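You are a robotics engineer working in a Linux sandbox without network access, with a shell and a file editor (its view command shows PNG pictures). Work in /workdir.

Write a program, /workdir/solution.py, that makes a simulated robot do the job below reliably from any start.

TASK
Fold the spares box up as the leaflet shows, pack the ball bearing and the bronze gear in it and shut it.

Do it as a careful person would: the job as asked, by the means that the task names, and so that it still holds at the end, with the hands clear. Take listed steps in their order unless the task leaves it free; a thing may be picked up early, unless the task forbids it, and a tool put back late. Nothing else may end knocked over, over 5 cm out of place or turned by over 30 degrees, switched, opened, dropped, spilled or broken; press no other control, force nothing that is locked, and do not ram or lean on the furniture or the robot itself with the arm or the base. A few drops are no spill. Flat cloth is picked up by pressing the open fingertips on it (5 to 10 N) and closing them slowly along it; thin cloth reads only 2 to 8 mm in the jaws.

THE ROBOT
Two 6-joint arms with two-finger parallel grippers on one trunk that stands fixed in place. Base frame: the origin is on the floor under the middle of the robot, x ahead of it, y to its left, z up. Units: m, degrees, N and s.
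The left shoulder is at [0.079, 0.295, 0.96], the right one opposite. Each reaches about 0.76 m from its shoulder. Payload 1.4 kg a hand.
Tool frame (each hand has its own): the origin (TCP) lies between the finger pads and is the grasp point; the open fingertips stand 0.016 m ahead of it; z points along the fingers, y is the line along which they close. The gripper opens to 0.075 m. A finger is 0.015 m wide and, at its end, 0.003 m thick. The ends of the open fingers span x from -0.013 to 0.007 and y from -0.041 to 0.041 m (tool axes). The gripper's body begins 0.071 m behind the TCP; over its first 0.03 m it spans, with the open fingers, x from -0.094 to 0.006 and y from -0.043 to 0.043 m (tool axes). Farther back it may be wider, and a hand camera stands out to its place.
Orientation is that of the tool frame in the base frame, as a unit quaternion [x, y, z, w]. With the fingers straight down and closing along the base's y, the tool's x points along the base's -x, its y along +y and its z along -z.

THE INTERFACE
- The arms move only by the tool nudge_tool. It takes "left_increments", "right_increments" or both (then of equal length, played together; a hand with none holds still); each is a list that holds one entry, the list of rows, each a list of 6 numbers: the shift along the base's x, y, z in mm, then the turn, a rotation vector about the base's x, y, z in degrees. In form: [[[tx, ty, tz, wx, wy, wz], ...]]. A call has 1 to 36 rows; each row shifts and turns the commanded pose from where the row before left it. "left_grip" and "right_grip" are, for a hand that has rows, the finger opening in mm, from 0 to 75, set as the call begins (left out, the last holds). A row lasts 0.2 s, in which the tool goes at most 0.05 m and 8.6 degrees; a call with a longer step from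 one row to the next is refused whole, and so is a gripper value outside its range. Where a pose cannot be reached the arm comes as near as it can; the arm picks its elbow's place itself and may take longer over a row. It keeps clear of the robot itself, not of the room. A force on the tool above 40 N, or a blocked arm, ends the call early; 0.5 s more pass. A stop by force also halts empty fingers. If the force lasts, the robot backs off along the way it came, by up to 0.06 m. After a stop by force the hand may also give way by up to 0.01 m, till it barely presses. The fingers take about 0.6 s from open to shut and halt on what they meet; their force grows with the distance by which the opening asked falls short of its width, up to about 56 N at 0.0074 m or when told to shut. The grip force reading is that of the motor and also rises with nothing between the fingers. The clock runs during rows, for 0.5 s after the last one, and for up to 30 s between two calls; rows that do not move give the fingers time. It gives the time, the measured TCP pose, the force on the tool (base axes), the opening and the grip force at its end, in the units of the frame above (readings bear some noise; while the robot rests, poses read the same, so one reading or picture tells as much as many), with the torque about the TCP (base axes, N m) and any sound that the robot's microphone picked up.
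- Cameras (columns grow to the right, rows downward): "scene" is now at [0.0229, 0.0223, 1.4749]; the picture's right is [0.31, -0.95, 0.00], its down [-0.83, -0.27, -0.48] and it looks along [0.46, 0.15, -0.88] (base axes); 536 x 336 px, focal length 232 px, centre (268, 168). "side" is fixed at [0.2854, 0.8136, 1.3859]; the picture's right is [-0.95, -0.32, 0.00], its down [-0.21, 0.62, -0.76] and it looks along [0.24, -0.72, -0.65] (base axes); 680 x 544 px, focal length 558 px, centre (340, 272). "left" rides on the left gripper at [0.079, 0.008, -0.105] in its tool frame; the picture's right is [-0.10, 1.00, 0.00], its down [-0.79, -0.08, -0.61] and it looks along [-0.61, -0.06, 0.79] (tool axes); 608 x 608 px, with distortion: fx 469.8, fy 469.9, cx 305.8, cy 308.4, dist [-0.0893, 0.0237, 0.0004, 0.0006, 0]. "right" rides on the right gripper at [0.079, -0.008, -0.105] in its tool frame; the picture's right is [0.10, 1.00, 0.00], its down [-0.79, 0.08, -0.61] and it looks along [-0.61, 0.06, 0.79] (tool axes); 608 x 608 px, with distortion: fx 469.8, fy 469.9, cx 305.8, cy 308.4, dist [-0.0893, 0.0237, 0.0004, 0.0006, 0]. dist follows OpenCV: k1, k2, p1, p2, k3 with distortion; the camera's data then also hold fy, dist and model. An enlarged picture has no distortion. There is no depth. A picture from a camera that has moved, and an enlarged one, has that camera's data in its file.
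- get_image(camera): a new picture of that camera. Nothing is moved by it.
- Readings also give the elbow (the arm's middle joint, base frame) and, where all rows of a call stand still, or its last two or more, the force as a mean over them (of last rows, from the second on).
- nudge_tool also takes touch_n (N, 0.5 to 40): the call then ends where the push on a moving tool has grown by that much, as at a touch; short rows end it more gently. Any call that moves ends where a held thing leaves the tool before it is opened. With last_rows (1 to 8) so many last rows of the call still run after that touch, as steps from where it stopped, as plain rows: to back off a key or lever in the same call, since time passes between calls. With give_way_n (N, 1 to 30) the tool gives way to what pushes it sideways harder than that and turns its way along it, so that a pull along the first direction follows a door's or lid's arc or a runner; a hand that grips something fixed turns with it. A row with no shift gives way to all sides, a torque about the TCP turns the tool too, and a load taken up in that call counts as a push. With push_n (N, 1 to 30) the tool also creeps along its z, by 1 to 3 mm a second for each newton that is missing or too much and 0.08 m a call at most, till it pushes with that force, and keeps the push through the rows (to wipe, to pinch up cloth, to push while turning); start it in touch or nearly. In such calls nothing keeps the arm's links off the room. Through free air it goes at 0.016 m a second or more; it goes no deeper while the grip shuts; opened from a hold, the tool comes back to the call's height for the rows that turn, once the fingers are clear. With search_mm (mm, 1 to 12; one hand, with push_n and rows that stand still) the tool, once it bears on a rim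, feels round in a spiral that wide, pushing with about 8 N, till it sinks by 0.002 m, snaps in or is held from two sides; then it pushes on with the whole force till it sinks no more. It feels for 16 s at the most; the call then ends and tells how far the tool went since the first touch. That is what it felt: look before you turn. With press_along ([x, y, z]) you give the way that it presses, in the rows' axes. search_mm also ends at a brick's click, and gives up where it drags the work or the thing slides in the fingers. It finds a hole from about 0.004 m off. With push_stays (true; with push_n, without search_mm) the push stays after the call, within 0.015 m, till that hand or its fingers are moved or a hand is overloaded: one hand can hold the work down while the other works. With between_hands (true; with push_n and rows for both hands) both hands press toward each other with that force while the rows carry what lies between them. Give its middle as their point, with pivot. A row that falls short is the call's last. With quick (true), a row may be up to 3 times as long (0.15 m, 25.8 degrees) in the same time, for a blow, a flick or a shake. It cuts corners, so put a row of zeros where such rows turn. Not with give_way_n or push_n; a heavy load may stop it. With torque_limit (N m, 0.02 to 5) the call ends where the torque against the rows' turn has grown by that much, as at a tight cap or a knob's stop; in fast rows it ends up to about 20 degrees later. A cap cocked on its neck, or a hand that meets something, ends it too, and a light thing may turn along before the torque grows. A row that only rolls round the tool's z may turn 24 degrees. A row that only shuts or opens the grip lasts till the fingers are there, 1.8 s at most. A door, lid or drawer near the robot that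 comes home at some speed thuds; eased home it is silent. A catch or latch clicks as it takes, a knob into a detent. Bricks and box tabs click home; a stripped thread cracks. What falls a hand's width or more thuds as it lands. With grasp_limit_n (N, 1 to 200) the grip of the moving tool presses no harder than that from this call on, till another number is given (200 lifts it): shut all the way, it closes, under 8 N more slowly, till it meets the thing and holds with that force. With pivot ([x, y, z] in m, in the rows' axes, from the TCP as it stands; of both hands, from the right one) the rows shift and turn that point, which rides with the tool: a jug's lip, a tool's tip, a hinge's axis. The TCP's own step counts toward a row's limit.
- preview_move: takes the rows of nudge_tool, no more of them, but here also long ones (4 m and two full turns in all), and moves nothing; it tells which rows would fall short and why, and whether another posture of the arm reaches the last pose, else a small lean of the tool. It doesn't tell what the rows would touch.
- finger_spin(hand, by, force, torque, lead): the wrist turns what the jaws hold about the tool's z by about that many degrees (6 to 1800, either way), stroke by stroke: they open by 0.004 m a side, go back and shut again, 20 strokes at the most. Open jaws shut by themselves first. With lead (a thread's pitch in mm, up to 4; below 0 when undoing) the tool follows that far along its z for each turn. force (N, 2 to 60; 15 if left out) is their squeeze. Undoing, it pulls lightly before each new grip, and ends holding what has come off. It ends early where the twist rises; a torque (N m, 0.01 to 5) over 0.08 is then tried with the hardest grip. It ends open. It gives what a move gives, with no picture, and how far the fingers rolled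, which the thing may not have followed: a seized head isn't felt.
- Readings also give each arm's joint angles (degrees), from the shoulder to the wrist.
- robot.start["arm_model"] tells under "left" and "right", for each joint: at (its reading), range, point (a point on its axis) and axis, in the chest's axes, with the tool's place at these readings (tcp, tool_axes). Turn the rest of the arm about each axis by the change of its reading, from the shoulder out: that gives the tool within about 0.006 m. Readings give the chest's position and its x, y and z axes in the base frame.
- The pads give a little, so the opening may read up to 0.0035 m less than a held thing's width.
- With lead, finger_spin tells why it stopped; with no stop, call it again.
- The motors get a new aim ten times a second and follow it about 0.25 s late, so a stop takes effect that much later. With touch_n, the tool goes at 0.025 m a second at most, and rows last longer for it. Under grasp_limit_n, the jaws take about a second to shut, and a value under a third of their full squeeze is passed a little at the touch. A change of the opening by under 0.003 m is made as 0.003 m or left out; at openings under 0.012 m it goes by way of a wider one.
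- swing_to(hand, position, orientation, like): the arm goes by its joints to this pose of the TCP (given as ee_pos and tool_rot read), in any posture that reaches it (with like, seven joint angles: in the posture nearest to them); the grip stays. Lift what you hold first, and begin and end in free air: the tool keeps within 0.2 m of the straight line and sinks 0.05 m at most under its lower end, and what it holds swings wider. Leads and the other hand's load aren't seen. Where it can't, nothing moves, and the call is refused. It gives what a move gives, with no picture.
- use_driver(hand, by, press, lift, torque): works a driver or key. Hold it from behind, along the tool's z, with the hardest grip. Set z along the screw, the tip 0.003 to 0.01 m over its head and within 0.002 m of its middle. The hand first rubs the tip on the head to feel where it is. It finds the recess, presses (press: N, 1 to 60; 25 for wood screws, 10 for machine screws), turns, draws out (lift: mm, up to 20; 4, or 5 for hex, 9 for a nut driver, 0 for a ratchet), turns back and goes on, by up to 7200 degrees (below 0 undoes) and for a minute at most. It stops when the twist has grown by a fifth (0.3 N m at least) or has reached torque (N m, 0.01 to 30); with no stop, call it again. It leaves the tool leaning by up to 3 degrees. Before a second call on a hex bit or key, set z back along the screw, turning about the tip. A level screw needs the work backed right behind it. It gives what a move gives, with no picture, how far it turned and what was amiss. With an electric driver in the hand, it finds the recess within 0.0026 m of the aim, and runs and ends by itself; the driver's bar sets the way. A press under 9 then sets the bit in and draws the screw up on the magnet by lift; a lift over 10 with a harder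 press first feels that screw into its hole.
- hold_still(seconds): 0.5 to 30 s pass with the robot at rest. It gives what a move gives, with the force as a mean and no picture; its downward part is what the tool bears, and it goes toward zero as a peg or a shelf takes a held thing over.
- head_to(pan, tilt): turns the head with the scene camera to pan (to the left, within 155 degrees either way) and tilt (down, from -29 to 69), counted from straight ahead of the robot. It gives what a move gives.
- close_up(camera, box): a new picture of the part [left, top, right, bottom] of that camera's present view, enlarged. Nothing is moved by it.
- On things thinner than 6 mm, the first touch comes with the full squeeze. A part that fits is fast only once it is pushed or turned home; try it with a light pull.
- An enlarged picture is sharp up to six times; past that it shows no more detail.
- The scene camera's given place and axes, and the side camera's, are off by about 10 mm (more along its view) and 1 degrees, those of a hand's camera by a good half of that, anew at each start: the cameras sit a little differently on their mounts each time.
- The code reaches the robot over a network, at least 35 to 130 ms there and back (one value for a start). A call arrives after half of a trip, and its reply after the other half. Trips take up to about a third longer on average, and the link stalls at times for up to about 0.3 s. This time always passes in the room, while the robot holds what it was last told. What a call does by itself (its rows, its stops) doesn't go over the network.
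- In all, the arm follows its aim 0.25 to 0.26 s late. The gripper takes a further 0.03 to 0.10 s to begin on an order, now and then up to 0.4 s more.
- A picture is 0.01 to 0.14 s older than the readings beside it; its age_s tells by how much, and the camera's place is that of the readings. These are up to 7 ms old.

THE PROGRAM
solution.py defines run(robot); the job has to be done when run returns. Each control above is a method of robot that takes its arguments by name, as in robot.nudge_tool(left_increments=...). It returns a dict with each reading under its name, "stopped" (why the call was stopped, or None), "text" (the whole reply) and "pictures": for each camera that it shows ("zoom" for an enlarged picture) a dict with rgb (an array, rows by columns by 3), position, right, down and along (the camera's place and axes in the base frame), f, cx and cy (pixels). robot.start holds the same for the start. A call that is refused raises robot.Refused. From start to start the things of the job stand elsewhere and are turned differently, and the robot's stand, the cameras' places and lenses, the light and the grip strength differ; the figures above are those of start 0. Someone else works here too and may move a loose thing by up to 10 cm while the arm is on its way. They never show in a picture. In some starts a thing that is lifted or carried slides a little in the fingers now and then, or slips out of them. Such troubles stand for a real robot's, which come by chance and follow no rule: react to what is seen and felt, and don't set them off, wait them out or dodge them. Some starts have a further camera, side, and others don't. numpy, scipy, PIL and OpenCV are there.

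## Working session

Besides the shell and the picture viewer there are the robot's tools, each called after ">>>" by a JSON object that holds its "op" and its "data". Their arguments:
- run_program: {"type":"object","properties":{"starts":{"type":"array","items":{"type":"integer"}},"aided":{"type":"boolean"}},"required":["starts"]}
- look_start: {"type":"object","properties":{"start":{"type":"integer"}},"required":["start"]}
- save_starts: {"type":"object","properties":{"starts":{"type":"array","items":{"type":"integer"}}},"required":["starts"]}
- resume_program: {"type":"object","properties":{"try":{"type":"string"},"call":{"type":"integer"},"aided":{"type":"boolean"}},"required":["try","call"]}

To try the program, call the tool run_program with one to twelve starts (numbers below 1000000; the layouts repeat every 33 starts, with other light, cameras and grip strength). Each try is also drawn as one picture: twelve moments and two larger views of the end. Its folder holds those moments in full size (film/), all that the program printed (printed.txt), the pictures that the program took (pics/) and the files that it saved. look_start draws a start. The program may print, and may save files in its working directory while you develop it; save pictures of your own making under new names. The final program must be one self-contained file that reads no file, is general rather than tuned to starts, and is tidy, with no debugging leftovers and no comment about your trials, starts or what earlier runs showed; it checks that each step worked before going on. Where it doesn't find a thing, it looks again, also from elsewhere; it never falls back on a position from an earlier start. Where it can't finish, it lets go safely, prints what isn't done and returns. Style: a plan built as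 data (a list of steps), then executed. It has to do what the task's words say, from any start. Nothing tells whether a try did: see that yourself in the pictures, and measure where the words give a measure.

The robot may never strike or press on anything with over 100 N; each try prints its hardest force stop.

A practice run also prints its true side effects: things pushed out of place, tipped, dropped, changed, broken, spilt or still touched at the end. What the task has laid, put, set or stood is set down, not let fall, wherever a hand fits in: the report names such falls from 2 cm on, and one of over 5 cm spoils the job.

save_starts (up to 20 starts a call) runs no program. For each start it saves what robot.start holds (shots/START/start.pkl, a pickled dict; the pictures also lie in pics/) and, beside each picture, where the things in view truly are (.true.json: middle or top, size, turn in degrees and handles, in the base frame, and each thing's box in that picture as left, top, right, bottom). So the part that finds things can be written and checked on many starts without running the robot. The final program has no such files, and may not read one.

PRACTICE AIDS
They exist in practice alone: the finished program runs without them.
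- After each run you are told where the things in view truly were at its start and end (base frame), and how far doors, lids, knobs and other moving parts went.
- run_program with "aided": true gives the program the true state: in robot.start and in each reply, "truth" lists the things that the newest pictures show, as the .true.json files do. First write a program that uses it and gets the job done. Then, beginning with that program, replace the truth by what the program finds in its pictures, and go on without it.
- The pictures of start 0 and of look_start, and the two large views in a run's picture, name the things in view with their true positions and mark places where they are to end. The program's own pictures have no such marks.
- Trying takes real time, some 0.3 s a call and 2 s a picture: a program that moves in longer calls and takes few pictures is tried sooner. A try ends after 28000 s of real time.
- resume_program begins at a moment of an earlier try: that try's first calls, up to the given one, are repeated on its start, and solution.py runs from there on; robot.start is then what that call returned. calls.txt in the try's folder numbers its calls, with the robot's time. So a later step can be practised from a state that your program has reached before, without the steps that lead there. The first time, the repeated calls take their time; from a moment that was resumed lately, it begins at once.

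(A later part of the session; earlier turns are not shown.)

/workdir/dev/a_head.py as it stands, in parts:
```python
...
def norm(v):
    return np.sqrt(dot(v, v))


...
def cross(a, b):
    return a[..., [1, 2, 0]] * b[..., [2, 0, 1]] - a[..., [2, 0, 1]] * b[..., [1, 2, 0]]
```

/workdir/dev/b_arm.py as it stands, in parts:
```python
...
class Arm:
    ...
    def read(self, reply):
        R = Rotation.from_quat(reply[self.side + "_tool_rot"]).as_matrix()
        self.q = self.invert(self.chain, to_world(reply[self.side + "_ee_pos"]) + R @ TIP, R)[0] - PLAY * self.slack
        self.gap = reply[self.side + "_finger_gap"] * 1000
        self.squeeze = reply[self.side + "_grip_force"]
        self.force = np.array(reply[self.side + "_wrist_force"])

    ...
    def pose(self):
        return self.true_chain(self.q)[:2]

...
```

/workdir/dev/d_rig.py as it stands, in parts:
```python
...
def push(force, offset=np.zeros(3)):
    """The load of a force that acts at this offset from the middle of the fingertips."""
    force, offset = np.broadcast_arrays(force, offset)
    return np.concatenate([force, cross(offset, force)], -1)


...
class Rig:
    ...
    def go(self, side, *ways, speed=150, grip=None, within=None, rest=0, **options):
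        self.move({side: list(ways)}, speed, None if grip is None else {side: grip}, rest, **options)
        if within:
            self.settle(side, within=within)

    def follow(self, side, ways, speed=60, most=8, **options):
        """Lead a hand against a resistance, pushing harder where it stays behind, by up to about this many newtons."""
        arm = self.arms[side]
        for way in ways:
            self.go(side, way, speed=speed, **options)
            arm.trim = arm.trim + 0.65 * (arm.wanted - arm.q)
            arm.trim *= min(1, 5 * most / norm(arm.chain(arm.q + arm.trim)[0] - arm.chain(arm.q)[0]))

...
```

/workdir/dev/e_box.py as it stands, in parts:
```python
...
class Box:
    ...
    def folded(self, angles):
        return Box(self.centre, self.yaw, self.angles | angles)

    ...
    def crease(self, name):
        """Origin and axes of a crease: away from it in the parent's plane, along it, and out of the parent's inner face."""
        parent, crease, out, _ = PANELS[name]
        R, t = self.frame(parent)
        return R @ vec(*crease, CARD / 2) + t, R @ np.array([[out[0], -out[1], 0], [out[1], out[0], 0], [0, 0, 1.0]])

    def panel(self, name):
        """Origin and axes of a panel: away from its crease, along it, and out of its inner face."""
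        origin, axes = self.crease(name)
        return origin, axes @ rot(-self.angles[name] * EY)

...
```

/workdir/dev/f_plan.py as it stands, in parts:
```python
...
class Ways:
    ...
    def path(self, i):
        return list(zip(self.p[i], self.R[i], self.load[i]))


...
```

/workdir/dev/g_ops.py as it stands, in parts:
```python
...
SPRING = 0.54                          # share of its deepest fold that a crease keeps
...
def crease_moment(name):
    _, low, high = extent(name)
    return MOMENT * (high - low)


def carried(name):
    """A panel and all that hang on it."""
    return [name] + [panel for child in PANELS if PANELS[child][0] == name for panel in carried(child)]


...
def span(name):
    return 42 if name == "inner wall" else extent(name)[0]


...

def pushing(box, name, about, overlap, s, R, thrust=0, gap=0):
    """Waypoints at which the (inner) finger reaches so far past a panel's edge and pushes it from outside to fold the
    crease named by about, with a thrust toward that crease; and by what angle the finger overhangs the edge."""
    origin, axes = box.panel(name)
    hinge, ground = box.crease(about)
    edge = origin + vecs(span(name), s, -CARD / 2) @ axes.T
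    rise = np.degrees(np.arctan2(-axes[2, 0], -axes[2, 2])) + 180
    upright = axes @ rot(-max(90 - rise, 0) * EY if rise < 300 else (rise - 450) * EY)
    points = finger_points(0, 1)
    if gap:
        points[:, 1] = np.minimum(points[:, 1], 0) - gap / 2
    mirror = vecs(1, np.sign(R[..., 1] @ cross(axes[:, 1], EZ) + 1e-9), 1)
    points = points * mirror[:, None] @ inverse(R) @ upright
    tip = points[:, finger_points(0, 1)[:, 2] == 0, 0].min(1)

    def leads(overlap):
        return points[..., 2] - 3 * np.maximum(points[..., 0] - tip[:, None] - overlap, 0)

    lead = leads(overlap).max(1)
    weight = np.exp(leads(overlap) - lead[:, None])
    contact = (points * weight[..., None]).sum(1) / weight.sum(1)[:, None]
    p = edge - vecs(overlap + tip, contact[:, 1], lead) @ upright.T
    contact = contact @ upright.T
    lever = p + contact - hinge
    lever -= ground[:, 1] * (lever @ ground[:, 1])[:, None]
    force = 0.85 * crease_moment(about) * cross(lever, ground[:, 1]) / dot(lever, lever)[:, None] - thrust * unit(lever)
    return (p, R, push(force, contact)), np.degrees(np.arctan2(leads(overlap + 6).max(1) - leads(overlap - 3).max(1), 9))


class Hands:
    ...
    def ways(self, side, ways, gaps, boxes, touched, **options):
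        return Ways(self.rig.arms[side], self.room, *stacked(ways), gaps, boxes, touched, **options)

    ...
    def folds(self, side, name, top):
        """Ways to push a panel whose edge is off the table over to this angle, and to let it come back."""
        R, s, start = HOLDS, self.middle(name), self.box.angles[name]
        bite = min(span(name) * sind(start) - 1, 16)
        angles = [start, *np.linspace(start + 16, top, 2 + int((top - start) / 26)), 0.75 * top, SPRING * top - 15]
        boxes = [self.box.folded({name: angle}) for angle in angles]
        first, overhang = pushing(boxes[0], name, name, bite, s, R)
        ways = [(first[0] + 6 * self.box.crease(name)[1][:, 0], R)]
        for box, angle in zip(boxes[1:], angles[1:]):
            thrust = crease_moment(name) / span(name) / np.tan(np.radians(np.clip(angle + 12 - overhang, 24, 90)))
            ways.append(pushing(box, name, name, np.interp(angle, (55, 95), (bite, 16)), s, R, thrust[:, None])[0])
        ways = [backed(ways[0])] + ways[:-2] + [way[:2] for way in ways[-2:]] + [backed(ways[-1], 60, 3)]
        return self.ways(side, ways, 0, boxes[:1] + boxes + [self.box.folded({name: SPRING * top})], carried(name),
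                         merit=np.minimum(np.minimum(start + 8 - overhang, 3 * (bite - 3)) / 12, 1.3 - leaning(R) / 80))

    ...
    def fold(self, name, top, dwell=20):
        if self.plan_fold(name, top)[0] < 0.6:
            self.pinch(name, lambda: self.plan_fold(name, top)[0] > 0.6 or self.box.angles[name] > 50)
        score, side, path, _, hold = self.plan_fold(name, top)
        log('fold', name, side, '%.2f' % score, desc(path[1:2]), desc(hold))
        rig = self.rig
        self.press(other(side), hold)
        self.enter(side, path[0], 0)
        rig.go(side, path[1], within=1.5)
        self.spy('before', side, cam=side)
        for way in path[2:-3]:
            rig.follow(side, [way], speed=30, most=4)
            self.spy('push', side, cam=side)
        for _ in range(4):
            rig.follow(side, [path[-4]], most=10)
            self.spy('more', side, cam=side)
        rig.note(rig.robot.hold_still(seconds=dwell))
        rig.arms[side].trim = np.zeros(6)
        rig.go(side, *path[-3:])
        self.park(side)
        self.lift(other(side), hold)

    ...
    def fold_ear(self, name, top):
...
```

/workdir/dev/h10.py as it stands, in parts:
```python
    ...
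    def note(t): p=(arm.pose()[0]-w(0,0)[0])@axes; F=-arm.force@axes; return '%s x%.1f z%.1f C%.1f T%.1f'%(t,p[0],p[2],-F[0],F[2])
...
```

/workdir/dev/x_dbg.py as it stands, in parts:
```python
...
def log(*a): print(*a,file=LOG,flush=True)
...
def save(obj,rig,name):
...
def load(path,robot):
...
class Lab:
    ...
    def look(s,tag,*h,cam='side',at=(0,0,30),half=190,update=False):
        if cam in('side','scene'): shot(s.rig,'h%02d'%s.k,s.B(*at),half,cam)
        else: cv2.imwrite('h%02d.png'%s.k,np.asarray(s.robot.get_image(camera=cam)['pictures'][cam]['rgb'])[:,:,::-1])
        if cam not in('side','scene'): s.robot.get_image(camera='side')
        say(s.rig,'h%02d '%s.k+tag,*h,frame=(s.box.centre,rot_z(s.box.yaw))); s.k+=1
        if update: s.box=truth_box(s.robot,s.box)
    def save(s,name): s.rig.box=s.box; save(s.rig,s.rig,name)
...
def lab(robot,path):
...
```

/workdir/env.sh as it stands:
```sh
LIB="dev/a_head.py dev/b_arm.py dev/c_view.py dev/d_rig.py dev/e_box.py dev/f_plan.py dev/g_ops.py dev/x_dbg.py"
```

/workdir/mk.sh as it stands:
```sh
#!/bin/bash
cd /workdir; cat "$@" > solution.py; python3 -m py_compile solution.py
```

```bash
cd /workdir; ./L 80
```

```text
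/workdir/runs/065_start6
343 1092 start box [404, 123, 1] -20.0 RS 80 LS 75 RBE -1 LBE -1 RFE -1? LFE -1
carry left 1.28
355 1113 carried box [420, 59, 2] 15.0 RS 80? LS 75 RBE -1 LBE -1 RFE -1? LFE -1
fold left side right 1.02 hd 150 lean 24 az-120 hd -59 lean 12 az  90
363 1143.2 h00 before R p[-100.9    4.2   29.2] e[ 0.8  0.6 -0.3] F[-0.4 -0.5 -2. ] g0.0 box [420, 59, 1] 15.0 RS 80 LS 75 RBE -1 LBE -1 RFE -1 LFE -1
366 1145.3 h01 push R p[-56.6   9.8  51.1] e[27.   6.1 19.5] F[-1.7 -0.8  0.5] g0.0 box [420, 59, 1] 15.0 RS 80 LS 76 RBE -1 LBE -1 RFE -1 LFE -1
369 1147.0 h02 push R p[-61.1   5.4  40.1] e[12.9  2.   6.4] F[-1.7 -0.8  0.8] g0.0 box [420, 59, 1] 15.0 RS 80 LS 76 RBE -1 LBE -1 RFE -1 LFE -1
372 1148.8 h03 push R p[-58.8   0.8  31.3] e[ 5.  -2.8 -1. ] F[-2.1 -1.5  1.3] g0.0 box [420, 59, 1] 15.0 RS 80 LS 76 RBE -1 LBE -1 RFE -1 LFE -1
375 1150.5 h04 push R p[-59.3   1.9  22.2] e[-5.2 -2.3 -5.1] F[-1.6 -1.7  0.9] g0.0 box [420, 59, 1] 15.0 RS 80 LS 71 RBE -1 LBE -1 RFE -1 LFE -1
378 1152.2 h05 push R p[-55.3   2.2  12.2] e[-8.5 -2.8 -7.1] F[-0.6 -1.   1. ] g0.0 box [420, 59, 1] 15.0 RS 80 LS 63 RBE -1 LBE -1 RFE -1 LFE -1
381 1153.6 h06 more R p[-52.8   2.6  12.8] e[-6.  -2.4 -6.5] F[-2.1 -0.8  0.3] g0.0 box [420, 59, 1] 15.0 RS 80 LS 63 RBE -1 LBE -1 RFE -1 LFE -1
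384 1155.1 h07 more R p[-51.1   3.7  14.1] e[-4.3 -1.3 -5.2] F[-1.5 -1.4  0.2] g0.0 box [420, 59, 1] 15.0 RS 80 LS 63 RBE -1 LBE -1 RFE -1 LFE -1
387 1156.6 h08 more R p[-50.2   4.1  14.7] e[-3.3 -0.9 -4.6] F[-1.3 -1.5  1.6] g0.0 box [420, 59, 1] 15.0 RS 80 LS 63 RBE -1 LBE -1 RFE -1 LFE -1
390 1158.1 h09 more R p[-48.7   5.   15.4] e[-1.8  0.  -4. ] F[-1.1 -0.3  0.7] g0.0 box [420, 59, 1] 15.0 RS 80 LS 63 RBE -1 LBE -1 RFE -1 LFE -1
399 1196 folded box [420, 58, 1] 15.0 RS 80? LS 60 RBE -1 LBE -1 RFE -1? LFE -1
fold right side left 1.02 hd  42 lean 24 az  90 hd -29 lean 12 az -90
409 1224.2 h10 before L p[98.8 -2.6 30.6] e[-0.   0.6 -1.1] F[-0.1  0.7 -0.8] g0.0 box [420, 59, 1] 15.0 RS 80 LS 60 RBE -1 LBE -1 RFE -1 LFE -1
412 1226.1 h11 push L p[67.5 -0.  32.9] e[-13.9   2.   -0.8] F[ 4.8  0.8 -0.1] g0.0 box [420, 59, 1] 15.0 RS 115 LS 60 RBE -1 LBE -1 RFE -1 LFE -1
415 1228.0 h12 push L p[61.3  0.5 31.2] e[-7.6  0.7 -2.6] F[4.1 0.2 0.2] g0.0 box [420, 59, 1] 15.0 RS 126 LS 60 RBE -1 LBE -1 RFE -1 LFE -1
418 1229.9 h13 push L p[61.4  1.3 27.2] e[ 5.1  0.9 -1.9] F[3.9 0.4 0.7] g0.0 box [420, 59, 1] 15.0 RS 130 LS 60 RBE -1 LBE -1 RFE -1 LFE -1
421 1231.8 h14 push L p[62.4 -1.6 21.6] e[16.  -1.   2.4] F[ 4.3 -0.8  2. ] g0.0 box [420, 59, 1] 15.0 RS 134 LS 60 RBE -1 LBE -1 RFE -1 LFE -1
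424 1233.3 h15 more L p[60.5 -2.2 22. ] e[14.2 -1.7  2.8] F[5.8 0.7 2. ] g0.0 box [420, 59, 1] 15.0 RS 135 LS 60 RBE -1 LBE -1 RFE -1 LFE -1
427 1234.8 h16 more L p[59.1 -3.2 22.1] e[12.7 -2.6  2.9] F[4.6 1.  2.8] g0.0 box [420, 59, 1] 15.0 RS 135 LS 60 RBE -2 LBE -1 RFE -2 LFE -1
430 1236.3 h17 more L p[57.6 -2.8 22.2] e[11.2 -2.3  3. ] F[5.1 1.7 3.9] g0.0 box [420, 59, 1] 15.0 RS 137 LS 60 RBE -4 LBE -1 RFE -4 LFE -1
433 1237.8 h18 more L p[57.  -3.  22.3] e[10.7 -2.4  3.1] F[7.  1.2 2.3] g0.0 box [420, 59, 1] 15.0 RS 137 LS 60 RBE -5 LBE -1 RFE -5 LFE -1
442 1272 folded box [419, 59, 1] 15.0 RS 82? LS 60 RBE -1 LBE -1 RFE -1? LFE -1
== saved sides at call 442
443 1272.4 h19 p box [419, 59, 1] 15.0 RS 82? LS 60 RBE -1 LBE -1 RFE -1? LFE -1
```

```bash
cd /workdir; python3 - <<'E'
p='dev/g_ops.py'; s=open(p).read()
s=s.replace('''def carried(name):''','''def bending(name, rest, angle):
    """The moment that it takes to fold a crease from its angle of rest on to this one."""
    return crease_moment(name) * np.clip(0.2 + (angle - rest) / max(rest / SPRING - rest, 14), 0, 1)


def carried(name):''')
s=s.replace("def pushing(box, name, about, overlap, s, R, thrust=0, gap=0):","def pushing(box, name, about, overlap, s, R, moment=0, thrust=0, gap=0):")
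s=s.replace("force = 0.85 * crease_moment(about) * cross(","force = moment * cross(")
s=s.replace("""            thrust = crease_moment(name) / span(name) / np.tan(np.radians(np.clip(angle + 12 - overhang, 24, 90)))
            ways.append(pushing(box, name, name, np.interp(angle, (55, 95), (bite, 16)), s, R, thrust[:, None])[0])""",
"""            moment = 0.85 * bending(name, start, angle)
            thrust = moment / span(name) / np.tan(np.radians(np.clip(angle + 12 - overhang, 20, 90)))
            ways.append(pushing(box, name, name, np.interp(angle, (55, 95), (bite, 13)), s, R, moment, thrust[:, None])[0])""")
s=s.replace("""        for _ in range(4):
            rig.follow(side, [path[-4]], most=10)
            self.spy('more', side, cam=side)
""","""        p, R, load = path[-4]
        origin, axes = self.box.crease(name)
        for more in (1.5, 1.9, 2.3, 2.7):
            behind = (p - rig.arms[side].pose()[0]) @ self.box.folded({name: top}).panel(name)[1][:, 2]
            if behind > 2:
                rig.follow(side, [(p, R, more * load)], most=5)
                self.spy('more %.1f %.1f' % (behind, more * norm(load[:3])), side, cam=side)
""")
open(p,'w').write(s)
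E
cat > dev/h9.py <<'E'
DEBUG=1
def run(robot):
    L,H,see=lab(robot,'065_start6/sides')
    see('start')
    try:
        for n in('left side','right side'): H.fold(n,155,20); see('folded')
        L.save('sides'); L.look('p')
    except Exception as e:
        import traceback; log('FAILED',traceback.format_exc()[-400:]); L.look('f')
E
. ./env.sh; ./mk.sh $LIB dev/h9.py
```

```text
(no output)
```

>>> {"op": "resume_program", "data": {"try": "065_start6", "call": 442, "aided": true}}

```text
start 6: the program ran to its end; ended at 1422 s after 73 calls; force stops 0; side effects: none; picture: runs/066_start6/film.png
truly, at the start (base frame, m): spares box middle [0.448, 0.044, 0.741], turned -16.0 degrees; ball bearing middle [0.58, -0.178, 0.749], turned -97.0 degrees; spares box inside top [0.449, 0.046, 0.743], turned -16.0 degrees; bronze gear middle [0.361, -0.182, 0.748], turned 30.0 degrees; spares box left side middle [0.353, 0.072, 0.741], turned to 0.0 degrees (shut 90.0, open 0.0); spares box left back ear middle [0.382, 0.167, 0.741], turned to 0.0 degrees (shut 90.0, open 0.0); spares box inner wall middle [0.406, -0.101, 0.741], turned to 0.0 degrees (shut 90.0, open 0.0); spares box left front ear middle [0.325, -0.026, 0.741], turned to -0.0 degrees (shut 90.0, open 0.0); spares box wall top middle [0.413, -0.076, 0.741], turned to -0.0 degrees (shut 90.0, open 0.0); spares box front wall middle [0.42, -0.051, 0.741], turned to -0.0 degrees (shut 90.0, open 0.0); spares box back wall middle [0.477, 0.139, 0.741], turned to -0.0 degrees (shut 90.0, open 0.0); spares box left lid wing middle [0.419, 0.257, 0.741], turned to 0.0 degrees (shut 90.0, open 0.0); spares box right front ear middle [0.515, -0.082, 0.741], turned to -0.0 degrees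 (shut 90.0, open 0.0); spares box lid middle [0.503, 0.229, 0.741], turned to 0.0 degrees (shut 90.0, open 0.0); spares box right side middle [0.544, 0.016, 0.741], turned to 0.0 degrees (shut 90.0, open 0.0); spares box right back ear middle [0.571, 0.111, 0.741], turned to 0.0 degrees (shut 90.0, open 0.0)
truly, at the end (base frame, m): spares box middle [0.419, 0.058, 0.741], turned 15.0 degrees; ball bearing middle [0.58, -0.178, 0.749], turned -97.0 degrees; spares box inside top [0.418, 0.06, 0.743], turned 15.0 degrees; bronze gear middle [0.361, -0.182, 0.748], turned 30.0 degrees; spares box lid flap middle [0.347, 0.332, 0.742], turned to 0.0 degrees (shut 90.0, open 0.0); spares box left lid wing middle [0.283, 0.225, 0.742], turned to 0.0 degrees (shut 90.0, open 0.0); spares box lid middle [0.369, 0.245, 0.742], turned to -0.1 degrees (shut 90.0, open 0.0); spares box right lid wing middle [0.455, 0.271, 0.742], turned to 0.0 degrees (shut 90.0, open 0.0); spares box left back ear middle [0.309, 0.131, 0.761], turned to -0.5 degrees (shut 90.0, open 0.0); spares box back wall middle [0.393, 0.154, 0.742], turned to 0.1 degrees (shut 90.0, open 0.0); spares box right back ear middle [0.484, 0.17, 0.766], turned to -44.6 degrees (shut 90.0, open 0.0); spares box left front ear middle [0.36, -0.063, 0.761], turned to -0.5 degrees (shut 90.0, open 0.0); priming bung middle [0.33, 0.605, 0.756], turned -90.0 degrees; pump vane middle [0.465, 0.568, 0.758], turned 0.0 degrees; spares box left side middle [0.334, 0.036, 0.761], turned to 59.9 degrees (shut 90.0, open 0.0); spares box inner wall middle [0.458, -0.087, 0.742], turned to -0.0 degrees (shut 90.0, open 0.0)
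truly, parts that move: spares box left side turns from 90 (shut) to 0 (open) degrees: 0 at the start, 0 to 89.8 on the way, 59.9 at the end; spares box left back ear turns from 90 (shut) to 0 (open) degrees: 0 at the start, -0.7 to 0 on the way, -0.5 at the end; spares box inner wall turns from 90 (shut) to 0 (open) degrees: 0 at the start, 0 to 0 on the way, -0 at the end; spares box left front ear turns from 90 (shut) to 0 (open) degrees: -0 at the start, -0.6 to -0 on the way, -0.5 at the end; spares box wall top turns from 90 (shut) to 0 (open) degrees: -0 at the start, -0.1 to -0 on the way, -0.1 at the end; spares box front wall turns from 90 (shut) to 0 (open) degrees: -0 at the start, -0 to 0.2 on the way, 0.1 at the end; spares box back wall turns from 90 (shut) to 0 (open) degrees: -0 at the start, -0.2 to 0.2 on the way, 0.1 at the end; spares box left lid wing turns from 90 (shut) to 0 (open) degrees: 0 at the start, 0 to 0 on the way, 0 at the end
```

```bash
cd /workdir; ./L 80
```

```text
/workdir/runs/066_start6
446 1273 start box [419, 59, 1] 15.0 RS 82? LS 60 RBE -1 LBE -1 RFE -1? LFE -1
fold left side right 1.01 hd 150 lean 24 az-120 hd -74 lean 12 az  60
453 1301.5 h00 before R p[-113.4    3.7   24.9] e[-1.   0.   0.3] F[-1.  -1.9  0.8] g0.0 box [419, 59, 1] 15.0 RS 82 LS 60 RBE -1 LBE -1 RFE -1 LFE -1
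456 1303.6 h01 push R p[-83.6   7.3  40. ] e[11.4  3.7  8.7] F[-2.4 -1.8 -0.1] g0.0 box [419, 59, 1] 15.0 RS 82 LS 90 RBE -1 LBE -1 RFE -1 LFE -1
459 1305.5 h02 push R p[-63.    7.3  46.7] e[17.6  3.8 11.2] F[-2.3 -0.9  0.9] g0.0 box [419, 59, 1] 15.0 RS 82 LS 76 RBE -1 LBE -1 RFE -1 LFE -1
462 1307.4 h03 push R p[-59.2   1.9  37.7] e[ 8.1 -1.6  1.6] F[-1.1 -2.8 -0.1] g0.0 box [419, 59, 1] 15.0 RS 82 LS 76 RBE -1 LBE -1 RFE -1 LFE -1
465 1309.3 h04 push R p[-58.4   0.1  25.2] e[-4.3 -4.  -5.7] F[-2.6 -1.3  0.2] g0.0 box [419, 59, 1] 15.0 RS 82 LS 75 RBE -1 LBE -1 RFE -1 LFE -1
468 1311.2 h05 push R p[-52.5   2.9  12. ] e[-8.3 -2.1 -8.6] F[-1.6 -1.5  0.9] g0.0 box [419, 59, 1] 15.0 RS 82 LS 66 RBE -1 LBE -1 RFE -1 LFE -1
477 1349 folded box [419, 58, 1] 15.0 RS 81? LS 60 RBE -1 LBE -1 RFE -1?
fold right side left 1.02 hd  28 lean 24 az  90 hd -31 lean 12 az-150
484 1374.0 h06 before L p[96.9 -2.8 32. ] e[-0.6  1.3  0.3] F[0.1 0.4 0.7] g0.0 box [419, 58, 1] 15.0 RS 81 LS 60 RBE -1 LBE -1 RFE -1
487 1376.1 h07 push L p[78.3 -1.6 35.6] e[-1.9  0.8 -1.2] F[ 4.4  0.  -0.5] g0.0 box [419, 58, 1] 15.0 RS 100 LS 60 RBE -1 LBE -1 RFE -1
490 1377.9 h08 push L p[62.2  0.5 35.8] e[-4.8  1.8 -1. ] F[ 4.9 -0.7 -0.6] g0.0 box [419, 59, 1] 15.0 RS 122 LS 60 RBE -1 LBE -1 RFE -1
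493 1379.8 h09 push L p[54.5  1.2 30.6] e[ 0.1  2.2 -0.6] F[5.  0.7 1.8] g0.0 box [419, 59, 1] 15.0 RS 135 LS 60 RBE -1 LBE -1 RFE -1
496 1381.7 h10 push L p[53.   1.  29.4] e[8.8 2.  8.5] F[3.3 3.  5. ] g0.0 box [419, 59, 1] 15.0 RS 137 LS 60 RBE -5 LBE -1 RFE -5
499 1383.2 h11 more 11.4 6.0 L p[49.6  0.9 26.7] e[5.4 1.9 5.7] F[3.3 3.3 7.3] g0.0 box [419, 58, 1] 15.0 RS 141 LS 60 RBE -13 LBE -1 RFE -13
502 1384.7 h12 more 7.5 7.6 L p[46.6  1.2 23.9] e[2.4 2.2 2.9] F[ 2.3  4.7 11.4] g0.0 box [419, 58, 1] 15.0 RS 145 LS 60 RBE -24 LBE -1 RFE -24
505 1386.2 h13 more 3.7 9.2 L p[43.9  1.1 20.9] e[-0.3  2.1 -0.1] F[ 4.5  4.9 12.9] g0.0 box [419, 58, 1] 15.0 RS 151 LS 60 RBE -42 LBE -1 RFE -42
514 1422 folded box [419, 58, 1] 15.0 RS 96? LS 60 RBE -45 RFE -45?
== saved sides at call 514
515 1421.5 h14 p box [419, 58, 1] 15.0 RS 96? LS 60 RBE -45 RFE -45?
```

```bash
cd /workdir
python3 - <<'E'
p='dev/g_ops.py'; s=open(p).read()
s=s.replace("np.clip(0.2 + (angle - rest) / max(rest / SPRING - rest, 14), 0, 1)","np.clip((angle - rest) / (rest / SPRING - rest + 8) - rest / 250, 0, 1)")
s=s.replace("2 + int((top - start) / 26)","2 + int((top - start) / 22)")
s=s.replace("""        for more in (1.5, 1.9, 2.3, 2.7):
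            behind = (p - rig.arms[side].pose()[0]) @ self.box.folded({name: top}).panel(name)[1][:, 2]
            if behind > 2:
                rig.follow(side, [(p, R, more * load)], most=5)
                self.spy('more %.1f %.1f' % (behind, more * norm(load[:3])), side, cam=side)
""","""        inward, force = self.box.folded({name: top}).panel(name)[1][:, 2], load
        for _ in range(5):
            behind = (p - rig.arms[side].pose()[0]) @ inward
            if behind > 1:
                force = force + push(min(0.3 * behind, 2) * inward)
                rig.follow(side, [(p, R, force)], most=5)
                self.spy('more %.1f %.1f' % (behind, norm(force[:3])), side, cam=side)
        rig.go(side, (p, R, 0.6 * force))
""")
s=s.replace("""        rig.note(rig.robot.hold_still(seconds=dwell))
""","""        rig.note(rig.robot.hold_still(seconds=dwell))
        self.spy('dwelt', side, cam=side)
""")
open(p,'w').write(s)
E
cat > dev/h9.py <<'E'
DEBUG=1
def run(robot):
    L,H,see=lab(robot,'065_start6/sides')
    see('start')
    try:
        for n in('left side','right side'): H.fold(n,147,25); see('folded')
        L.save('sides')
        for n in('left back ear','right back ear','left front ear','right front ear'):
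            H.fold_ear(n,150); see('ear')
        L.save('ears'); L.look('p')
    except Exception as e:
        import traceback; log('FAILED',traceback.format_exc()[-400:]); L.look('f')
E
. ./env.sh; ./mk.sh $LIB dev/h9.py
```

```text
(no output)
```

>>> {"op": "resume_program", "data": {"try": "065_start6", "call": 442, "aided": true}}

```text
start 6: the program ran to its end; ended at 1692 s after 231 calls; force stops 0; side effects: none; picture: runs/067_start6/film.png
truly, at the start (base frame, m): spares box middle [0.448, 0.044, 0.741], turned -16.0 degrees; ball bearing middle [0.58, -0.178, 0.749], turned -97.0 degrees; spares box inside top [0.449, 0.046, 0.743], turned -16.0 degrees; bronze gear middle [0.361, -0.182, 0.748], turned 30.0 degrees; spares box left side middle [0.353, 0.072, 0.741], turned to 0.0 degrees (shut 90.0, open 0.0); spares box left back ear middle [0.382, 0.167, 0.741], turned to 0.0 degrees (shut 90.0, open 0.0); spares box inner wall middle [0.406, -0.101, 0.741], turned to 0.0 degrees (shut 90.0, open 0.0); spares box left front ear middle [0.325, -0.026, 0.741], turned to -0.0 degrees (shut 90.0, open 0.0); spares box wall top middle [0.413, -0.076, 0.741], turned to -0.0 degrees (shut 90.0, open 0.0); spares box front wall middle [0.42, -0.051, 0.741], turned to -0.0 degrees (shut 90.0, open 0.0); spares box back wall middle [0.477, 0.139, 0.741], turned to -0.0 degrees (shut 90.0, open 0.0); spares box left lid wing middle [0.419, 0.257, 0.741], turned to 0.0 degrees (shut 90.0, open 0.0); spares box right front ear middle [0.515, -0.082, 0.741], turned to -0.0 degrees (shut 90.0, open 0.0); spares box lid middle [0.503, 0.229, 0.741], turned to 0.0 degrees (shut 90.0, open 0.0); spares box right side middle [0.544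, 0.016, 0.741], turned to 0.0 degrees (shut 90.0, open 0.0); spares box right back ear middle [0.571, 0.111, 0.741], turned to 0.0 degrees (shut 90.0, open 0.0)
truly, at the end (base frame, m): spares box middle [0.42, 0.059, 0.742], turned 15.0 degrees; ball bearing middle [0.58, -0.178, 0.749], turned -97.0 degrees; spares box inside top [0.419, 0.061, 0.743], turned 15.0 degrees; bronze gear middle [0.361, -0.182, 0.748], turned 30.0 degrees; spares box lid flap middle [0.348, 0.332, 0.742], turned to 0.0 degrees (shut 90.0, open 0.0); spares box left lid wing middle [0.284, 0.226, 0.742], turned to 0.0 degrees (shut 90.0, open 0.0); spares box lid middle [0.37, 0.246, 0.741], turned to 0.0 degrees (shut 90.0, open 0.0); spares box right lid wing middle [0.456, 0.271, 0.742], turned to 0.1 degrees (shut 90.0, open 0.0); spares box left back ear middle [0.348, 0.112, 0.768], turned to 97.1 degrees (shut 90.0, open 0.0); spares box back wall middle [0.395, 0.155, 0.741], turned to 0.0 degrees (shut 90.0, open 0.0); spares box right back ear middle [0.457, 0.141, 0.769], turned to 96.4 degrees (shut 90.0, open 0.0); priming bung middle [0.33, 0.605, 0.756], turned -90.0 degrees; spares box left side middle [0.342, 0.038, 0.764], turned to 79.6 degrees (shut 90.0, open 0.0); pump vane middle [0.465, 0.568, 0.758], turned 0.0 degrees; spares box inner wall middle [0.459, -0.087, 0.742], turned to -0.0 degrees (shut 90.0, open 0.0); spares box left front ear middle [0.387, -0.022, 0.769], turned to 96.0 degrees (shut 90.0, open 0.0)
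truly, parts that move: spares box left side turns from 90 (shut) to 0 (open) degrees: 0 at the start, 0 to 144.6 on the way, 79.6 at the end; spares box left back ear turns from 90 (shut) to 0 (open) degrees: 0 at the start, -23.7 to 162.3 on the way, 97.1 at the end; spares box inner wall turns from 90 (shut) to 0 (open) degrees: 0 at the start, 0 to 0 on the way, -0 at the end; spares box left front ear turns from 90 (shut) to 0 (open) degrees: -0 at the start, -23.7 to 160.4 on the way, 96 at the end; spares box wall top turns from 90 (shut) to 0 (open) degrees: -0 at the start, -0.1 to 0.4 on the way, 0.4 at the end; spares box front wall turns from 90 (shut) to 0 (open) degrees: -0 at the start, -0.1 to 0.5 on the way, -0 at the end; spares box back wall turns from 90 (shut) to 0 (open) degrees: -0 at the start, -0.9 to 1.5 on the way, 0 at the end; spares box left lid wing turns from 90 (shut) to 0 (open) degrees: 0 at the start, 0 to 0 on the way, 0 at the end
```

```bash
cd /workdir; ./L 80 | sed 's/box \[[^]]*\]//; s/ [LR][BF]E -1?\?//g'
```

```text
/workdir/runs/067_start6
446 1273 start  15.0 RS 82? LS 60
fold left side right 1.01 hd 150 lean 24 az-120 hd -74 lean 12 az  60
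454 1301.8 h00 before R p[-112.6    4.1   24.1] e[-0.2  0.4 -0.5] F[ 0.1 -1.1  0.2] g0.0  15.0 RS 82 LS 60
457 1303.9 h01 push R p[-94.3   5.3  32.7] e[0.7 1.6 1.5] F[-2.2 -1.3  0.9] g0.0  15.0 RS 82 LS 74
460 1305.8 h02 push R p[-81.4   4.4  35.2] e[0.5 0.8 0.1] F[-2.7 -1.8  1. ] g0.0  15.0 RS 82 LS 93
463 1307.5 h03 push R p[-63.2   5.7  42. ] e[6.9 2.2 5.5] F[-1.9 -1.5  2. ] g0.0  15.0 RS 82 LS 115
466 1309.3 h04 push R p[-53.2   5.4  36.1] e[4.7 1.5 3. ] F[-3.7 -0.8  2.8] g0.0  15.0 RS 82 LS 130
469 1311.2 h05 push R p[-47.1   5.4  29.4] e[0.4 0.7 4.3] F[-4.8 -2.3  6.6] g0.0  15.0 RS 82 LS 14144
472 1312.7 h06 more 3.4 5.3 R p[-45.5   5.1  27.6] e[2.  0.4 2.6] F[-6.4 -2.   8.5] g0.0  15.0 RS 81 LS 144 LBE -21 LFE -21
475 1314.2 h07 more 1.0 5.6 R p[-45.2   5.   27.2] e[2.3 0.4 2.2] F[-5.4 -2.7  8.3] g0.0  15.0 RS 81 LS 144 LBE -23 LFE -23
479 1341.3 h08 dwelt R p[-45.2   5.   27.6] e[2.3 0.3 2.5] F[-2.7 -1.6  5.7] g0.0  15.0 RS 81 LS 144 LBE -24 LFE -24
487 1358 folded  15.0 RS 81? LS 8600
fold right side left 1.02 hd  28 lean 24 az  90 hd -45 lean 12 az-150
499 1391.7 h09 before L p[98.2 -3.7 32.7] e[0.7 0.4 1. ] F[-4.7  0.6  0.3] g0.0  15.0 RS 82 LS 8600
502 1393.9 h10 push L p[85.1 -1.2 35.3] e[ 4.9  1.2 -1.5] F[ 4.4  0.4 -1. ] g0.0  15.0 RS 89 LS 8600
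505 1395.6 h11 push L p[73.3 -3.7 40.1] e[ 4.4 -2.3  2.9] F[ 5.9 -0.7  0.1] g0.0  15.0 RS 105 LS 8600
508 1397.3 h12 push L p[57.3 -1.9 35. ] e[-0.4 -0.8  1.6] F[ 6.5 -0.5  0.1] g0.0  15.0 RS 128 LS 8600
511 1399.2 h13 push L p[52.7 -1.4 31.1] e[ 4.7 -0.4  5.3] F[4.4 1.2 3. ] g0.0  15.0 RS 136 LS 86 RBE -20 RFE -20
514 1400.7 h14 more 7.0 4.1 L p[49.4 -1.  29.2] e[ 1.4 -0.1  3.4] F[5.3 0.2 5.2] g0.0  15.0 RS 138 LS 86 RBE -80 RFE -80
517 1402.2 h15 more 3.6 5.2 L p[47.9 -1.  27.7] e[-0.1 -0.1  1.9] F[2.8 2.  6.6] g0.0  15.0 RS 140 LS 862020
520 1403.7 h16 more 1.5 5.7 L p[46.7 -1.2 26.5] e[-1.3 -0.3  0.7] F[2.9 2.8 8.2] g0.0  15.0 RS 142 LS 867070
524 1430.7 h17 dwelt L p[48.3 -1.6 27.6] e[ 0.2 -0.7  1.8] F[1.4 1.1 4. ] g0.0  15.0 RS 141 LS 866060
532 1446 folded  15.0 RS 84? LS 86 RBE -60 RFE -6?0
== saved sides at call 532
ear left back ear left 1.08 hd  72 lean 24 az 120 hd 105 lean  0 az-180
540 1467.6 h18 push L p[-71.1 111.6  14.6] e[10.6 -3.   3.3] F[-2.4 -0.5  0.5] g0.0  15.0 RS 84 LS 86 RBE -6 LBE 16 RFE -60
543 1469.5 h19 push L p[-56.8 106.6  14.1] e[ 0.6 -2.4  1. ] F[-3.2 -0.1  0.4] g0.0  15.0 RS 84 LS 86 RBE -6 LBE 34 RFE -60
546 1471.2 h20 push L p[-44.7  95.4  15.1] e[-1.  -1.9  1.1] F[-2.5  1.5  0.4] g0.0  15.0 RS 84 LS 86 RBE -6 LBE 62 RFE -60
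549 1472.9 h21 push L p[-40.   78.4  15.2] e[-3.6 -1.   0.3] F[-1.6  1.7  0.8] g0.0  15.0 RS 84 LS 84 RBE -6 LBE 92 RFE -60
552 1474.6 h22 push L p[-45.6  58.8  18.3] e[-5.3  0.1 -0.8] F[-1.8  1.   1.1] g0.0  15.0 RS 84 LS 82 RBE -6 LBE 126 RFE -60
555 1476.3 h23 push L p[-61.2  47.7  14.5] e[-8.1  5.8 -4.4] F[ 1.5  1.  -0.5] g0.0  15.0 RS 84 LS 82 RBE -6 LBE 161 RFE -60
564 1508 ear  15.0 RS 84? LS 80 RBE -6 LBE 97 RFE -6?0
ear right back ear left 0.84 hd -49 lean 48 az  90 hd -45 lean  0 az-180
576 1530.7 h24 push L p[ 67.4 113.9  10.8] e[-7.6 -0.2 -1.1] F[ 4.   2.  -2.2] g0.0  15.0 RS 84 LS 80 RBE 17 LBE 97 RFE -60
579 1532.4 h25 push L p[ 54.7 106.8  14.6] e[-1.4 -1.4  0.8] F[ 2.9  1.  -1.6] g0.0  15.0 tilt 1 RS 84 LS 80 RBE 39 LBE 97 RFE -60 BW -1
582 1534.1 h26 push L p[43.9 92.6 16.8] e[ 1.3 -2.2  1.7] F[ 2.9  1.8 -1.3] g0.0  15.0 tilt 1 RS 84 LS 80 RBE 67 LBE 97 RFE -60 BW -1
585 1535.8 h27 push L p[42.6 71.7 18.9] e[ 5.8 -4.   2.5] F[ 2.2  0.4 -1.7] g0.0  15.0 tilt 1 RS 80 LS 80 RBE 102 LBE 97 RFE -60 BW -1
588 1537.6 h28 push L p[51.1 58.3 22.9] e[10.7 -1.   2.5] F[-2.6  1.4  0.7] g0.0  15.0 tilt 1 RS 77 LS 80 RBE 129 LBE 97 RFE -60 BW -1
591 1539.3 h29 push L p[60.9 45.8 19.1] e[ 8.8  3.  -0.9] F[-2.9  1.3  0.8] g0.0  15.0 RS 74 LS 80 RBE 160 LBE 97 RFE -60
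600 1568 ear  15.0 RS 74? LS 80 RBE 96 LBE 97 RFE -6?0
ear left front ear right 1.08 hd -58 lean 24 az -90 hd  -0 lean  0 az-180
610 1590.0 h30 push R p[ -71.6 -121.3   15.9] e[10.5 -0.8  5. ] F[-2.2 -0.6  0.4] g0.0  15.0 RS 74 LS 82 RBE 96 LBE 97 RFE -6 LFE 12
613 1591.9 h31 push R p[ -56.9 -114.2   15.2] e[-0.   0.8  0.1] F[-2.  -0.5  0.3] g0.0  15.0 RS 74 LS 86 RBE 96 LBE 97 RFE -6 LFE 31
616 1593.6 h32 push R p[-44.1 -98.7  17.5] e[-3.9  2.  -0.3] F[-2.5 -1.3 -0.1] g0.0  15.0 RS 74 LS 85 RBE 96 LBE 97 RFE -6 LFE 62
619 1595.3 h33 push R p[-36.5 -76.5  19.6] e[-4.5  2.5 -0.1] F[-1.7 -2.  -0.5] g0.0  15.0 RS 74 LS 85 RBE 96 LBE 97 RFE -6 LFE 98
622 1597.2 h34 push R p[-42.  -55.8  21.8] e[-4.7 -0.1 -2.2] F[ 1.6 -1.  -1.1] g0.0  15.0 RS 74 LS 82 RBE 96 LBE 97 RFE -6 LFE 128
625 1599.1 h35 push R p[-58.  -39.8  17.9] e[-5.1 -3.5 -3.8] F[ 2.5 -0.1 -0.3] g0.0  15.0 RS 74 LS 81 RBE 96 LBE 97 RFE -6 LFE 159
634 1628 ear  15.0 RS 74? LS 80 RBE 96 LBE 97 RFE -6? LFE 96
ear right front ear right 0.76 hd  -5 lean 36 az-120 hd  15 lean  0 az-180
648 1654.1 h36 push R p[  92.1 -120.2    6.6] e[-4.2  3.6  0.4] F[ 2.9  1.3 -0.7] g0.0  15.0 RS 85 LS 80 RBE 96 LBE 97 RFE 10 LFE 96
651 1656.0 h37 push R p[  61.1 -115.7   15.8] e[-1.4  3.  -0.5] F[ 3.7  0.9 -0.5] g0.0  15.0 RS 88 LS 80 RBE 96 LBE 97 RFE 37 LFE 96
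654 1657.9 h38 push R p[ 44.2 -99.2  24.1] e[2.7 0.1 1.6] F[ 3.8  0.7 -1. ] g0.0  15.0 tilt 1 RS 85 LS 80 RBE 96 LBE 97 RFE 61 LFE 96 BW 2
657 1659.8 h39 push R p[ 36.4 -74.3  27.2] e[1.6 0.9 1.8] F[ 3.3  0.2 -0.4] g0.0  15.0 tilt 1 RS 82 LS 80 RBE 96 LBE 97 RFE 94 LFE 96 BW 1
660 1661.7 h40 push R p[ 46.6 -51.2  29.6] e[3.9 0.4 1.9] F[-2.4 -2.6  0.9] g0.0  15.0 RS 78 LS 80 RBE 96 LBE 97 RFE 126 LFE 96
663 1663.4 h41 push R p[ 63.9 -38.7  24.9] e[ 6.5 -3.6  1.4] F[-2.6 -1.1  1.2] g0.0  15.0 RS 77 LS 80 RBE 96 LBE 97 RFE 163 LFE 96
672 1691 ear  15.0 RS 77? LS 80 RBE 96 LBE 97 RFE 98? LFE 96
== saved ears at call 672
673 1691.4 h42 p  15.0 RS 77? LS 80 RBE 96 LBE 97 RFE 98? LFE 96
```

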